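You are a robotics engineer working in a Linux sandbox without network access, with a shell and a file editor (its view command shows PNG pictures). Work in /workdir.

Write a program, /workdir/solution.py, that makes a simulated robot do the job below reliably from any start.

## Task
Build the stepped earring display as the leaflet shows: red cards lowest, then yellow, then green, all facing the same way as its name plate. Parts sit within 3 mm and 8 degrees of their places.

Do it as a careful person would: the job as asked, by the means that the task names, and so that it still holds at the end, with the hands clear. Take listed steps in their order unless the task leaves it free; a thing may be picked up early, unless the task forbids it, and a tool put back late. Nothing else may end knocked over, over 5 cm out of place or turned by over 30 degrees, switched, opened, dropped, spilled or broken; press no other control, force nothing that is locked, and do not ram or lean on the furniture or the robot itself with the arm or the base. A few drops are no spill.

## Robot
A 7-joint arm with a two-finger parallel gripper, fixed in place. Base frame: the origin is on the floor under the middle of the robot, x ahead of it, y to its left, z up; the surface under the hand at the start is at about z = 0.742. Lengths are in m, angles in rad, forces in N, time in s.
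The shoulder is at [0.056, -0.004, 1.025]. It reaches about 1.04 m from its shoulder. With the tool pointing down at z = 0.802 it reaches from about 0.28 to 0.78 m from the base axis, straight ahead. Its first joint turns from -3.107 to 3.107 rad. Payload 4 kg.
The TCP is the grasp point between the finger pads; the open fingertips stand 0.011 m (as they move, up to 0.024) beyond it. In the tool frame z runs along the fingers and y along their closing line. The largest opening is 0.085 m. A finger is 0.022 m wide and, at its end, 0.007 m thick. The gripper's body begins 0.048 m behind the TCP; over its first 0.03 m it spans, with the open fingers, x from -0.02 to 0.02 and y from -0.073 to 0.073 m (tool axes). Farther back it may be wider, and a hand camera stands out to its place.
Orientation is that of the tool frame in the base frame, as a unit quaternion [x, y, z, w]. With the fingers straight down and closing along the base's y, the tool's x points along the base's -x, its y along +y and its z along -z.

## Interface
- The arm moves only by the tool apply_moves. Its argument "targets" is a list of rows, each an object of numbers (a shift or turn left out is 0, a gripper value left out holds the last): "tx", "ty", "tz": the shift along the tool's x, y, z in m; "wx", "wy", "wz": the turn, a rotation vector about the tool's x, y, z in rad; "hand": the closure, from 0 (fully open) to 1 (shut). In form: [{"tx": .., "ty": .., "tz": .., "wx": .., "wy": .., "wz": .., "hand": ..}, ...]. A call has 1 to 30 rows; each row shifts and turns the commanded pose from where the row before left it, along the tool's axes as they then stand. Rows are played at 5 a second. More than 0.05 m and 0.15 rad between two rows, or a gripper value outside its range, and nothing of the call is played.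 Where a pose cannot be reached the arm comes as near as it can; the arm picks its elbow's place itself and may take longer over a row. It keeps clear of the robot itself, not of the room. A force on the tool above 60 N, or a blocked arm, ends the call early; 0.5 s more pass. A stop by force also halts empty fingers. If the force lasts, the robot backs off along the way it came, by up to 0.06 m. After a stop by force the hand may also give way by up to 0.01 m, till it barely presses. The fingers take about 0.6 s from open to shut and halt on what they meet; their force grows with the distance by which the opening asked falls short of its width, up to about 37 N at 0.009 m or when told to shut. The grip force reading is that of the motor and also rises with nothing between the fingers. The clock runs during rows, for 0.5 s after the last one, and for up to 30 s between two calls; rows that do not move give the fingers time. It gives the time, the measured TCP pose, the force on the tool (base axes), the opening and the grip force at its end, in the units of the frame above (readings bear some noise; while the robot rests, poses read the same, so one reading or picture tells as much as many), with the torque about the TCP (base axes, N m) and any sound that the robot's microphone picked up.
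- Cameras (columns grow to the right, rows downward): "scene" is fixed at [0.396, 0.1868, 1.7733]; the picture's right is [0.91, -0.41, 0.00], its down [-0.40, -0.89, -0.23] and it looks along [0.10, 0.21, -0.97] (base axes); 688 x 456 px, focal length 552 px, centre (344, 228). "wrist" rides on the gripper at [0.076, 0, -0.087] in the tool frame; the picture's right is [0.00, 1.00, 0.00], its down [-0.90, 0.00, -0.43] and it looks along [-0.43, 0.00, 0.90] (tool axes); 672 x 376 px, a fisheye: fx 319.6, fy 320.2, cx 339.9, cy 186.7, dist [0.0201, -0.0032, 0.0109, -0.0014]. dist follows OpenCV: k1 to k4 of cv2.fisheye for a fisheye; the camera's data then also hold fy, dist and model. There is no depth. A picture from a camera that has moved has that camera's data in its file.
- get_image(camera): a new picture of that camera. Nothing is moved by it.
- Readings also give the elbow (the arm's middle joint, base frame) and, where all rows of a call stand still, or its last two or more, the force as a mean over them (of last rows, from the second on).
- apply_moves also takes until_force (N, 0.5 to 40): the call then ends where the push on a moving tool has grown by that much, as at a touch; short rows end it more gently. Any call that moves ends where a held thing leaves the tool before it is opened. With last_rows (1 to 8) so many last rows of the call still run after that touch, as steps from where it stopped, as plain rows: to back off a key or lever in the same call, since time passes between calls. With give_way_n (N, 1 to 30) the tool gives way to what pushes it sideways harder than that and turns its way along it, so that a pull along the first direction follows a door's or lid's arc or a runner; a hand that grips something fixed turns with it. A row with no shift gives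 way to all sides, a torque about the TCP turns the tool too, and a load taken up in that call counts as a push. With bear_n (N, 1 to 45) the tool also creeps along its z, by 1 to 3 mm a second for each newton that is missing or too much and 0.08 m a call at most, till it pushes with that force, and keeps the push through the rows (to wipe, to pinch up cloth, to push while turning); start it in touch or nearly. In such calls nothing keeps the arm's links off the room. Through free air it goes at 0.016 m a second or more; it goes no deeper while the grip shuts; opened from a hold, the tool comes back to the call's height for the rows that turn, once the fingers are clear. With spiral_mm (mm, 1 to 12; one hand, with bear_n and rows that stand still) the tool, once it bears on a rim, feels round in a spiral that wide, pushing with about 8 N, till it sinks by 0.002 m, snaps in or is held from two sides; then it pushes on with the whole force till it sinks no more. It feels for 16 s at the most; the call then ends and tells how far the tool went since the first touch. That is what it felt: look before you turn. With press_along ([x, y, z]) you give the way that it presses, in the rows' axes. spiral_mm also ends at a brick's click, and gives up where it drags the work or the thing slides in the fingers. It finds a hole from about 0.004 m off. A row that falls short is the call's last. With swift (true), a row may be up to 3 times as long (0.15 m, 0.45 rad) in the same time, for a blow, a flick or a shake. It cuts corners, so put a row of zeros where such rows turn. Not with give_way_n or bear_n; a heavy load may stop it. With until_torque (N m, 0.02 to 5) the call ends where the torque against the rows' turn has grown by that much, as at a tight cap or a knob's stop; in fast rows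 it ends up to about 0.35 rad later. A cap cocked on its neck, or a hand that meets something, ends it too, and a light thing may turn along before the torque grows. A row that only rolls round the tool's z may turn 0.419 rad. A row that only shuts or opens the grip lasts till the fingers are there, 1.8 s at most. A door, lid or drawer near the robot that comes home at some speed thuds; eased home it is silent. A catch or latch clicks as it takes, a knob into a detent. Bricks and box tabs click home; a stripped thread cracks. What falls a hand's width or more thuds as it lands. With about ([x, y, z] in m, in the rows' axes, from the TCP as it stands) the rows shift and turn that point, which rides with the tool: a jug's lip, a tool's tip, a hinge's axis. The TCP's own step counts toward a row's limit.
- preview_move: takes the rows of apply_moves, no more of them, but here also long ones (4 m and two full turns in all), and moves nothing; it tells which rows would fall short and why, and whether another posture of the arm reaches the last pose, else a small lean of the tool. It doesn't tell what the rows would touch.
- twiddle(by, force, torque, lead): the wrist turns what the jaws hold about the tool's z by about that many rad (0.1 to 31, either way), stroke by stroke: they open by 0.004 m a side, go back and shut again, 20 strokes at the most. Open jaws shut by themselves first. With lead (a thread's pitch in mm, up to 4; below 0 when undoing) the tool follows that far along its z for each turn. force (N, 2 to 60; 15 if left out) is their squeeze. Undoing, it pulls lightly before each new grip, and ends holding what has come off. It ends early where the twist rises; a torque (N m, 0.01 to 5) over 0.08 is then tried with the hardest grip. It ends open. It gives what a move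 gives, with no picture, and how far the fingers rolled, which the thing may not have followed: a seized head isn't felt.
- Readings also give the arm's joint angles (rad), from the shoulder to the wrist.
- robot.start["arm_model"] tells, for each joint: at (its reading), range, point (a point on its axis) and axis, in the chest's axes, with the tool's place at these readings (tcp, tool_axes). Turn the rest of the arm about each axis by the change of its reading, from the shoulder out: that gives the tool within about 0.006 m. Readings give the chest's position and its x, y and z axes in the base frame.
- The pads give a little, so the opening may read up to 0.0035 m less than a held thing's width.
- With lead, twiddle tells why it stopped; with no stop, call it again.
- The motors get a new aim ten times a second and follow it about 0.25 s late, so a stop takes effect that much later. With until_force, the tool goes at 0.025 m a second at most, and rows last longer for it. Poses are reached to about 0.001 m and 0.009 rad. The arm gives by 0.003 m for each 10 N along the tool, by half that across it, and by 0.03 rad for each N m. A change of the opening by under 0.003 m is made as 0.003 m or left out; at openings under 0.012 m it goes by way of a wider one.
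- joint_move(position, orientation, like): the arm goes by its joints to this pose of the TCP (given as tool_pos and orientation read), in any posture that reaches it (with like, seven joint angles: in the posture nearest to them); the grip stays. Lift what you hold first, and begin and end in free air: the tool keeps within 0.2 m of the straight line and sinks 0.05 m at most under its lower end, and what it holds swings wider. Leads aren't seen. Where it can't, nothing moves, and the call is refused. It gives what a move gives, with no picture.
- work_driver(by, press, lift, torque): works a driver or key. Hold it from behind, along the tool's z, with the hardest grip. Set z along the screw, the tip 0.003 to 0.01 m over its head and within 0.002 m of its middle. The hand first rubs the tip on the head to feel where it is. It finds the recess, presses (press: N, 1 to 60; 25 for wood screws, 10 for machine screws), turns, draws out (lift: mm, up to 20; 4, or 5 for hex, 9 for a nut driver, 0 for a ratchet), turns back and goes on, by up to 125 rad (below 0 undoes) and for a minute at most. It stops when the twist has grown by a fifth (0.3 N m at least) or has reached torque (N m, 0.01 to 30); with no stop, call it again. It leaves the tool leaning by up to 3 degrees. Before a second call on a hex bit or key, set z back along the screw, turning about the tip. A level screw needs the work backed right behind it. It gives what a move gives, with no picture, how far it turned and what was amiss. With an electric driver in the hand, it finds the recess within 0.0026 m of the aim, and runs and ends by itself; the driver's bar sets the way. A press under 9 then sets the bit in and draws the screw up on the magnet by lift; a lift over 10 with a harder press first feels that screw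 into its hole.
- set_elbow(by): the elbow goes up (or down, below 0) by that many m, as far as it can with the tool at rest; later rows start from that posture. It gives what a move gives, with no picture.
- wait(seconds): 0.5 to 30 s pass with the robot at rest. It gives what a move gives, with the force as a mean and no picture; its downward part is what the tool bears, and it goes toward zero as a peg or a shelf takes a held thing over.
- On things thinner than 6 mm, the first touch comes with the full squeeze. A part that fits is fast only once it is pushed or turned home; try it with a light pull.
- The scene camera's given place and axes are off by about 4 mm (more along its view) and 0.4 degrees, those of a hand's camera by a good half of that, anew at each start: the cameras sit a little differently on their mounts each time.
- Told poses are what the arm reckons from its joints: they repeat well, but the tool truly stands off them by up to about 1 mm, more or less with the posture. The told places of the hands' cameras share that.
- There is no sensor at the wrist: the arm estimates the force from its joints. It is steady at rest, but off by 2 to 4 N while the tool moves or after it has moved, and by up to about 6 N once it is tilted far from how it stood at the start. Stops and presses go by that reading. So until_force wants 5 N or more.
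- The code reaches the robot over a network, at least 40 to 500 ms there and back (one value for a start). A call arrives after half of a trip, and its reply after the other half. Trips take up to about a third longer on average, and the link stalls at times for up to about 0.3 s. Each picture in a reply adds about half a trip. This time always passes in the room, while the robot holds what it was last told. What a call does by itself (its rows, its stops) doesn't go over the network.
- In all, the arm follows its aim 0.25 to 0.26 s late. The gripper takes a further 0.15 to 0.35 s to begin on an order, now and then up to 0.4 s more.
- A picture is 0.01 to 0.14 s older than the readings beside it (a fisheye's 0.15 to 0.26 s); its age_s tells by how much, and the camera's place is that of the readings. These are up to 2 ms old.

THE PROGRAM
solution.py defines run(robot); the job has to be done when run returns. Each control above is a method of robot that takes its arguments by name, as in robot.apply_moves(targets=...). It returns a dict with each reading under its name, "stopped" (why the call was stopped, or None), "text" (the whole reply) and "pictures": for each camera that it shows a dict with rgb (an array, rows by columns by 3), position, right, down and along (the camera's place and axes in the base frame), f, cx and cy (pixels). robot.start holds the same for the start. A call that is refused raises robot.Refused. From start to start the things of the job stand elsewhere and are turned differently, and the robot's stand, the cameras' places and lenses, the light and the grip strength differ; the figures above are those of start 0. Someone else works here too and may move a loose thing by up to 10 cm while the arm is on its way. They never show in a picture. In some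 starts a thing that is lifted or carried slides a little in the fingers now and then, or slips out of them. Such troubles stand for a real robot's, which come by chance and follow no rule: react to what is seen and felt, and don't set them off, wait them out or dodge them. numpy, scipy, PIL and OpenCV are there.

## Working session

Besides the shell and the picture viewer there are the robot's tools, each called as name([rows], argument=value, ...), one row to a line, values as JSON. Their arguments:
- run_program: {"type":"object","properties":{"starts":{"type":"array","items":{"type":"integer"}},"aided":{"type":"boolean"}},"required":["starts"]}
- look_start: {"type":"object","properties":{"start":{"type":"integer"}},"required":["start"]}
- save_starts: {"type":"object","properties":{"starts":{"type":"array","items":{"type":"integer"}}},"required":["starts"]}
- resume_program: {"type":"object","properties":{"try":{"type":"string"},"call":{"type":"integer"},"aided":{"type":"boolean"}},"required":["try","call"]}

Start 0 reads:
t: 0.0
tool_pos: [0.4926, -0.0142, 1.056]
orientation: [0.001, 1.0, 0.0, 0.001]
ft_force: [0.0, 0.0, 0.0]
moment: [0.0, 0.0, 0.0]
opening: 0.0852
grasp_force: 0.0
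joint angles: [-0.792, 0.831, -1.656, 1.44, 0.84, 1.721, 2.4]
elbow: [0.2661, -0.2269, 1.3129]
chest position: [0.0003, 0.0001, 1.0249]
chest axes: [[1.0, -0.0004, 0.0], [0.0004, 1.0, 0.0], [0.0, 0.0, 1.0]]
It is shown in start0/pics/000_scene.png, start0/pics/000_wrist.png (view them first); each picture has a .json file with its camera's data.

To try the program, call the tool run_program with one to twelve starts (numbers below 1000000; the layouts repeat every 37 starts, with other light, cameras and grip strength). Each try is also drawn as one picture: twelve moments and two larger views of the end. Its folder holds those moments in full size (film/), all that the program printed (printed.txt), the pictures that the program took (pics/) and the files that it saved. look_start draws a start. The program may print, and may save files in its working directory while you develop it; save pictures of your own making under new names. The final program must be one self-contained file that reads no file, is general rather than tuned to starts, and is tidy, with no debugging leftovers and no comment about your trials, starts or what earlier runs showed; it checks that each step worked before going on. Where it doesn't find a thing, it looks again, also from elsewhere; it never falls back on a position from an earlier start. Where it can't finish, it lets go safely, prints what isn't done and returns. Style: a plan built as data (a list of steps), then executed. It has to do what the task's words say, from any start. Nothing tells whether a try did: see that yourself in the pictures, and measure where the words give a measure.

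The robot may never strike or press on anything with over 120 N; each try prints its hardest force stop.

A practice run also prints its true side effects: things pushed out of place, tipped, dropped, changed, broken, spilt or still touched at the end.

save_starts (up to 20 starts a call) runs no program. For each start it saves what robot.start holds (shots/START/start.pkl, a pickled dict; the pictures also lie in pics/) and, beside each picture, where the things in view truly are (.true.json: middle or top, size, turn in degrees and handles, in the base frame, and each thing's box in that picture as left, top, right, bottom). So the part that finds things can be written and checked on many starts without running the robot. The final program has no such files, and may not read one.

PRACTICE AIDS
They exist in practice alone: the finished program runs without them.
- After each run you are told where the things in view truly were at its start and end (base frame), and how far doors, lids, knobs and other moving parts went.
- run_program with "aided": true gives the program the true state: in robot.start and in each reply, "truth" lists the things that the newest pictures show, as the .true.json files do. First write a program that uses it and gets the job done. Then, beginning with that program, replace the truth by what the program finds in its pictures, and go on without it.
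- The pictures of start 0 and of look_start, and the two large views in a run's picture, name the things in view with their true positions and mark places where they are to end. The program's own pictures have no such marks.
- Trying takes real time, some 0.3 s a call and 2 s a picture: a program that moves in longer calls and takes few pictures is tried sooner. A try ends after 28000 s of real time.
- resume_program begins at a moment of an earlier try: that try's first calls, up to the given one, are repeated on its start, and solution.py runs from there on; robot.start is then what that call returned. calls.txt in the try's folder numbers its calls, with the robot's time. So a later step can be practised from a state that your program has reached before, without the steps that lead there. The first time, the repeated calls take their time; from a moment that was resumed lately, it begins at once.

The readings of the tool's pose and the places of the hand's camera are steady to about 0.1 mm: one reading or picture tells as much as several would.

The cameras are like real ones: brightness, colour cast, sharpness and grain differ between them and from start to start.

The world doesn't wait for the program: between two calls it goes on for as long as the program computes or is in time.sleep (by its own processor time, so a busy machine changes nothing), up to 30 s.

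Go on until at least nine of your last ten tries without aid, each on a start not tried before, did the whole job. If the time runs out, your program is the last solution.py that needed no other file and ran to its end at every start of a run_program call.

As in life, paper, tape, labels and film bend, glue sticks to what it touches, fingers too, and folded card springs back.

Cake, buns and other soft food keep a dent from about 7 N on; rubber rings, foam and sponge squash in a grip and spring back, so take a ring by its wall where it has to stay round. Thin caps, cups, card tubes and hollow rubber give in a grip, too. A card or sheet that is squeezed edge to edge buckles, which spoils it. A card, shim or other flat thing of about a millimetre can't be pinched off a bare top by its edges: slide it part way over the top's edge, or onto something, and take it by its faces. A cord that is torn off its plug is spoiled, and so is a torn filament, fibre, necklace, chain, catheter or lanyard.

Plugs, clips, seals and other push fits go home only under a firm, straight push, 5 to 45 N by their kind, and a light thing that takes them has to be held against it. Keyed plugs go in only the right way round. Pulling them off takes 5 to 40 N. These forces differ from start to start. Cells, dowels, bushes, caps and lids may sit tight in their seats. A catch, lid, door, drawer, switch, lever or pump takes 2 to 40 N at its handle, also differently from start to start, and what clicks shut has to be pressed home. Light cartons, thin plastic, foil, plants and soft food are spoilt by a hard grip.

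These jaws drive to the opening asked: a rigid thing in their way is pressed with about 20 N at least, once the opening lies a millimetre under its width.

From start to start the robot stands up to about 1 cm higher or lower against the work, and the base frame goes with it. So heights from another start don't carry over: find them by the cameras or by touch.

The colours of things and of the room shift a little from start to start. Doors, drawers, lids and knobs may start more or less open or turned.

```bash
cd /workdir; ls -laR . | head -50; cat start0/pics/*.json; nproc; python3 -c "import cv2,numpy,scipy;print(cv2.__version__,numpy.__version__,scipy.__version__)"
```

```text
.:
total 16
drwxr-xr-x  4 agent agent 4096 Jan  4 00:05 .
drwxr-xr-x 22 root  root  4096 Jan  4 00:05 ..
drwxr-xr-x  2 agent agent 4096 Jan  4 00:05 pics
drwxr-xr-x  3 agent agent 4096 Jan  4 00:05 start0

./pics:
total 8
drwxr-xr-x 2 agent agent 4096 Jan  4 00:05 .
drwxr-xr-x 4 agent agent 4096 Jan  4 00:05 ..

./start0:
total 12
drwxr-xr-x 3 agent agent 4096 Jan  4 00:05 .
drwxr-xr-x 4 agent agent 4096 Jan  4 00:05 ..
drwxr-xr-x 2 agent agent 4096 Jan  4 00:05 pics

./start0/pics:
total 940
drwxr-xr-x 2 agent agent   4096 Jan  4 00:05 .
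drwxr-xr-x 3 agent agent   4096 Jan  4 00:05 ..
-rw-r--r-- 1 agent agent    197 Jan  1  1970 000_scene.json
-rw-r--r-- 1 agent agent 587588 Jan  1  1970 000_scene.png
-rw-r--r-- 1 agent agent    274 Jan  1  1970 000_wrist.json
-rw-r--r-- 1 agent agent 352517 Jan  1  1970 000_wrist.png
{"position": [0.396, 0.1868, 1.7733], "right": [0.9127, -0.4087, 0.0], "down": [-0.3974, -0.8875, -0.2335], "along": [0.0954, 0.2131, -0.9724], "f": 551.7, "cx": 344.0, "cy": 228.0, "age_s": 0.038}{"position": [0.4178, -0.015, 1.1438], "right": [0.0044, 1.0, -0.0006], "down": [0.9025, -0.0038, 0.4307], "along": [0.4307, -0.0024, -0.9025], "f": 319.6, "cx": 339.9, "cy": 186.7, "fy": 320.2, "dist": [0.0201, -0.0032, 0.0109, -0.0014], "model": "fisheye", "age_s": 0.216}2
4.12.0 2.3.5 1.16.1
```

View /workdir/start0/pics/000_scene.png

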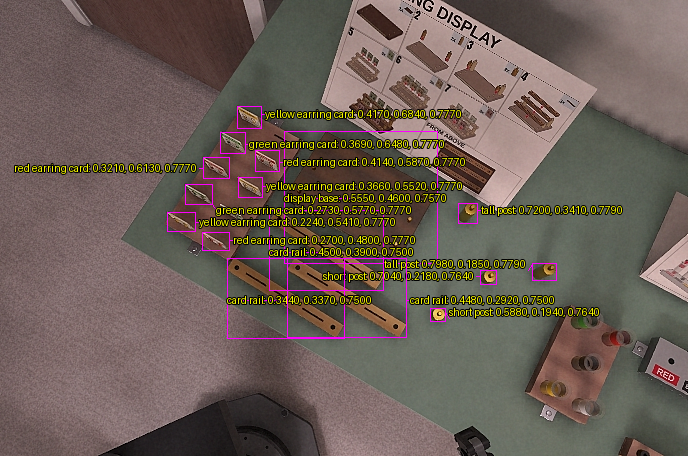

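View /workdir/start0/pics/000_wrist.png

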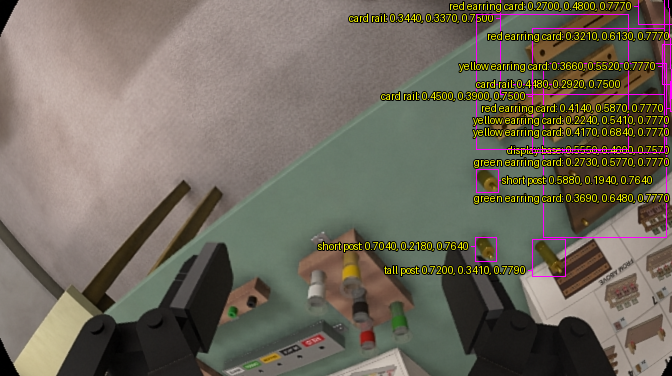

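save_starts(starts=[0,1,2,3,4,5,6,7,8,9,10,11,12,13,14,15,16,17,18,19])

```text
shots/0: start.pkl, pics/000_scene.true.json, pics/000_wrist.true.json
shots/1: start.pkl, pics/000_scene.true.json, pics/000_wrist.true.json
shots/2: start.pkl, pics/000_scene.true.json, pics/000_wrist.true.json
shots/3: start.pkl, pics/000_scene.true.json, pics/000_wrist.true.json
shots/4: start.pkl, pics/000_scene.true.json, pics/000_wrist.true.json
shots/5: start.pkl, pics/000_scene.true.json, pics/000_wrist.true.json
shots/6: start.pkl, pics/000_scene.true.json, pics/000_wrist.true.json
shots/7: start.pkl, pics/000_scene.true.json, pics/000_wrist.true.json
shots/8: start.pkl, pics/000_scene.true.json, pics/000_wrist.true.json
shots/9: start.pkl, pics/000_scene.true.json, pics/000_wrist.true.json
shots/10: start.pkl, pics/000_scene.true.json, pics/000_wrist.true.json
shots/11: start.pkl, pics/000_scene.true.json, pics/000_wrist.true.json
shots/12: start.pkl, pics/000_scene.true.json, pics/000_wrist.true.json
shots/13: start.pkl, pics/000_scene.true.json, pics/000_wrist.true.json
shots/14: start.pkl, pics/000_scene.true.json, pics/000_wrist.true.json
shots/15: start.pkl, pics/000_scene.true.json, pics/000_wrist.true.json
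shots/16: start.pkl, pics/000_scene.true.json, pics/000_wrist.true.json
shots/17: start.pkl, pics/000_scene.true.json, pics/000_wrist.true.json
shots/18: start.pkl, pics/000_scene.true.json, pics/000_wrist.true.json
shots/19: start.pkl, pics/000_scene.true.json, pics/000_wrist.true.json
```

```bash
cd /workdir; ls shots/0/pics; cat shots/0/pics/000_scene.true.json; echo; python3 -c "
import pickle
s=pickle.load(open('shots/0/start.pkl','rb'))
for k,v in s.items():
    if k!='pictures': print(k,repr(v))
    else:
        for c,p in v.items(): print(c,{a:(b if a!='rgb' else b.shape) for a,b in p.items()})
"
```

```text
000_scene.json
000_scene.png
000_scene.true.json
000_wrist.json
000_wrist.png
000_wrist.true.json
{"time_s": 0.0, "things": [{"name": "display base", "centre": [0.555, 0.46, 0.757], "size": [0.25, 0.16, 0.03], "yaw": -54.0, "tilt": 0, "foot_top_z": [0.742, 0.772], "box": [284, 131, 437, 263]}, {"name": "short post", "centre": [0.704, 0.218, 0.764], "size": [0.022, 0.022, 0.044], "yaw": -154.0, "tilt": 0, "foot_top_z": [0.742, 0.786], "box": [480, 270, 496, 284]}, {"name": "short post", "centre": [0.588, 0.194, 0.764], "size": [0.022, 0.022, 0.044], "yaw": -165.0, "tilt": 0, "foot_top_z": [0.742, 0.786], "box": [430, 308, 445, 321]}, {"name": "tall post", "centre": [0.798, 0.185, 0.779], "size": [0.022, 0.022, 0.074], "yaw": 25.0, "tilt": 0, "foot_top_z": [0.742, 0.816], "box": [532, 263, 556, 280]}, {"name": "tall post", "centre": [0.72, 0.341, 0.779], "size": [0.022, 0.022, 0.074], "yaw": -138.0, "tilt": 0, "foot_top_z": [0.742, 0.816], "box": [458, 203, 477, 223]}, {"name": "card rail", "centre": [0.344, 0.337, 0.75], "size": [0.24, 0.026, 0.016], "yaw": -55.0, "tilt": 0, "foot_top_z": [0.742, 0.758], "box": [227, 258, 344, 338]}, {"name": "card rail", "centre":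 [0.448, 0.292, 0.75], "size": [0.24, 0.026, 0.016], "yaw": -55.0, "tilt": 0, "foot_top_z": [0.742, 0.758], "box": [287, 258, 406, 337]}, {"name": "card rail", "centre": [0.45, 0.39, 0.75], "size": [0.24, 0.026, 0.016], "yaw": -57.0, "tilt": 0, "foot_top_z": [0.742, 0.758], "box": [269, 210, 383, 290]}, {"name": "red earring card", "centre": [0.321, 0.613, 0.777], "size": [0.044, 0.002, 0.06], "yaw": -54.0, "tilt": 0, "foot_top_z": [0.747, 0.807], "box": [203, 157, 229, 178]}, {"name": "red earring card", "centre": [0.27, 0.48, 0.777], "size": [0.044, 0.002, 0.06], "yaw": -54.0, "tilt": 0, "foot_top_z": [0.747, 0.807], "box": [202, 232, 229, 250]}, {"name": "red earring card", "centre": [0.414, 0.587, 0.777], "size": [0.044, 0.002, 0.06], "yaw": -54.0, "tilt": 0, "foot_top_z": [0.747, 0.807], "box": [255, 150, 279, 171]}, {"name": "yellow earring card", "centre": [0.224, 0.541, 0.777], "size": [0.044, 0.002, 0.06], "yaw": -54.0, "tilt": 0, "foot_top_z": [0.747, 0.807], "box": [167, 212, 195, 231]}, {"name": "yellow earring card", "centre": [0.366, 0.552, 0.777], "size": [0.044, 0.002, 0.06], "yaw": -54.0, "tilt": 0, "foot_top_z": [0.747, 0.807], "box": [238, 177, 262, 197]}, {"name": "yellow earring card", "centre": [0.417, 0.684, 0.777], "size": [0.044, 0.002, 0.06], "yaw": -54.0, "tilt": 0, "foot_top_z": [0.747, 0.807], "box": [237, 106, 261, 128]}, {"name": "green earring card", "centre": [0.273, 0.577, 0.777], "size": [0.044, 0.002, 0.06], "yaw": -54.0, "tilt": 0, "foot_top_z": [0.747, 0.807], "box": [185, 184, 212, 204]}, {"name": "green earring card", "centre": [0.369, 0.648, 0.777], "size": [0.044, 0.002, 0.06], "yaw": -54.0, "tilt": 0, "foot_top_z": [0.747, 0.807], "box": [220, 132, 245, 153]}]}
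stopped None
text 't: 0.0\ntool_pos: [0.4926, -0.0142, 1.056]\norientation: [0.001, 1.0, 0.0, 0.001]\nft_force: [0.0, 0.0, 0.0]\nmoment: [0.0, 0.0, 0.0]\nopening: 0.0852\ngrasp_force: 0.0\njoint angles: [-0.792, 0.831, -1.656, 1.44, 0.84, 1.721, 2.4]\nelbow: [0.2661, -0.2269, 1.3129]\nchest position: [0.0003, 0.0001, 1.0249]\nchest axes: [[1.0, -0.0004, 0.0], [0.0004, 1.0, 0.0], [0.0, 0.0, 1.0]]'
t 0.0
tool_pos [0.4926, -0.0142, 1.056]
orientation [0.001, 1.0, 0.0, 0.001]
ft_force [0.0, 0.0, 0.0]
moment [0.0, 0.0, 0.0]
opening 0.0852
grasp_force 0.0
joint angles [-0.792, 0.831, -1.656, 1.44, 0.84, 1.721, 2.4]
elbow [0.2661, -0.2269, 1.3129]
chest position [0.0003, 0.0001, 1.0249]
chest axes [[1.0, -0.0004, 0.0], [0.0004, 1.0, 0.0], [0.0, 0.0, 1.0]]
scene {'position': array([0.396 , 0.1868, 1.7733]), 'right': array([ 0.9127, -0.4087,  0.    ]), 'down': array([-0.3974, -0.8875, -0.2335]), 'along': array([ 0.0954,  0.2131, -0.9724]), 'f': 551.7, 'cx': 344.0, 'cy': 228.0, 'age_s': 0.038, 'rgb': (456, 688, 3)}
wrist {'position': array([ 0.4178, -0.015 ,  1.1438]), 'right': array([ 4.4e-03,  1.0e+00, -6.0e-04]), 'down': array([ 0.9025, -0.0038,  0.4307]), 'along': array([ 0.4307, -0.0024, -0.9025]), 'f': 319.6, 'cx': 339.9, 'cy': 186.7, 'fy': 320.2, 'dist': array([ 0.0201, -0.0032,  0.0109, -0.0014]), 'model': 'fisheye', 'age_s': 0.216, 'rgb': (376, 672, 3)}
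arm_model {'at': [-0.79186, 0.8299, -1.65632, 1.44042, 0.83898, 1.72055, 2.39983], 'range': [[-3.05433, 3.05433], [-2.19911, 2.19911], [-3.05433, 3.05433], [0.03491, 2.53073], [-3.05433, 3.05433], [-2.04204, 2.04204], [-3.05433, 3.05433]], 'point': [[0.06, 0.0, -0.1284], [0.0562, -0.0038, 0.0], [0.1607, -0.1187, 0.142], [0.2664, -0.2265, 0.2887], [0.4152, -0.085, 0.3247], [0.4924, -0.0142, 0.3406], [0.4925, -0.014, 0.1731]], 'axis': [[0.0, 0.0, 1.0], [0.7116, 0.7026, 0.0], [-0.5184, 0.5251, -0.6749], [-0.5332, 0.4185, 0.7352], [-0.7303, -0.6664, -0.1503], [-0.674, 0.7387, -0.0004], [-0.001, -0.0004, 1.0]], 'slides': [False, False, False, False, False, False, False], 'tcp': [0.4926, -0.014, 0.0311], 'tool_axes': [[-1.0, 0.0021, -0.001], [0.0021, 1.0, 0.0004], [0.001, 0.0004, -1.0]]}
```

```bash
cd /workdir; python3 -c "
import pickle,cv2,numpy as np
ims=[]
for i in range(20):
    s=pickle.load(open(f'shots/{i}/start.pkl','rb'))
    im=s['pictures']['scene']['rgb'][:,:,::-1].copy()
    cv2.putText(im,str(i),(5,25),0,0.9,(0,255,255),2)
    ims.append(im)
for k in range(0,20,6):
    g=ims[k:k+6]
    while len(g)<6:g.append(np.zeros_like(ims[0]))
    cv2.imwrite(f'pics/m{k}.png',np.vstack([np.hstack(g[:3]),np.hstack(g[3:])]))
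s=pickle.load(open(f'shots/0/start.pkl','rb'))
im=s['pictures']['scene']['rgb'][:,:,::-1]
cv2.imwrite('pics/z0.png',cv2.resize(im[0:350,150:620],None,fx=3.5,fy=3.5,interpolation=cv2.INTER_CUBIC))
"
```

```text
(no output)
```

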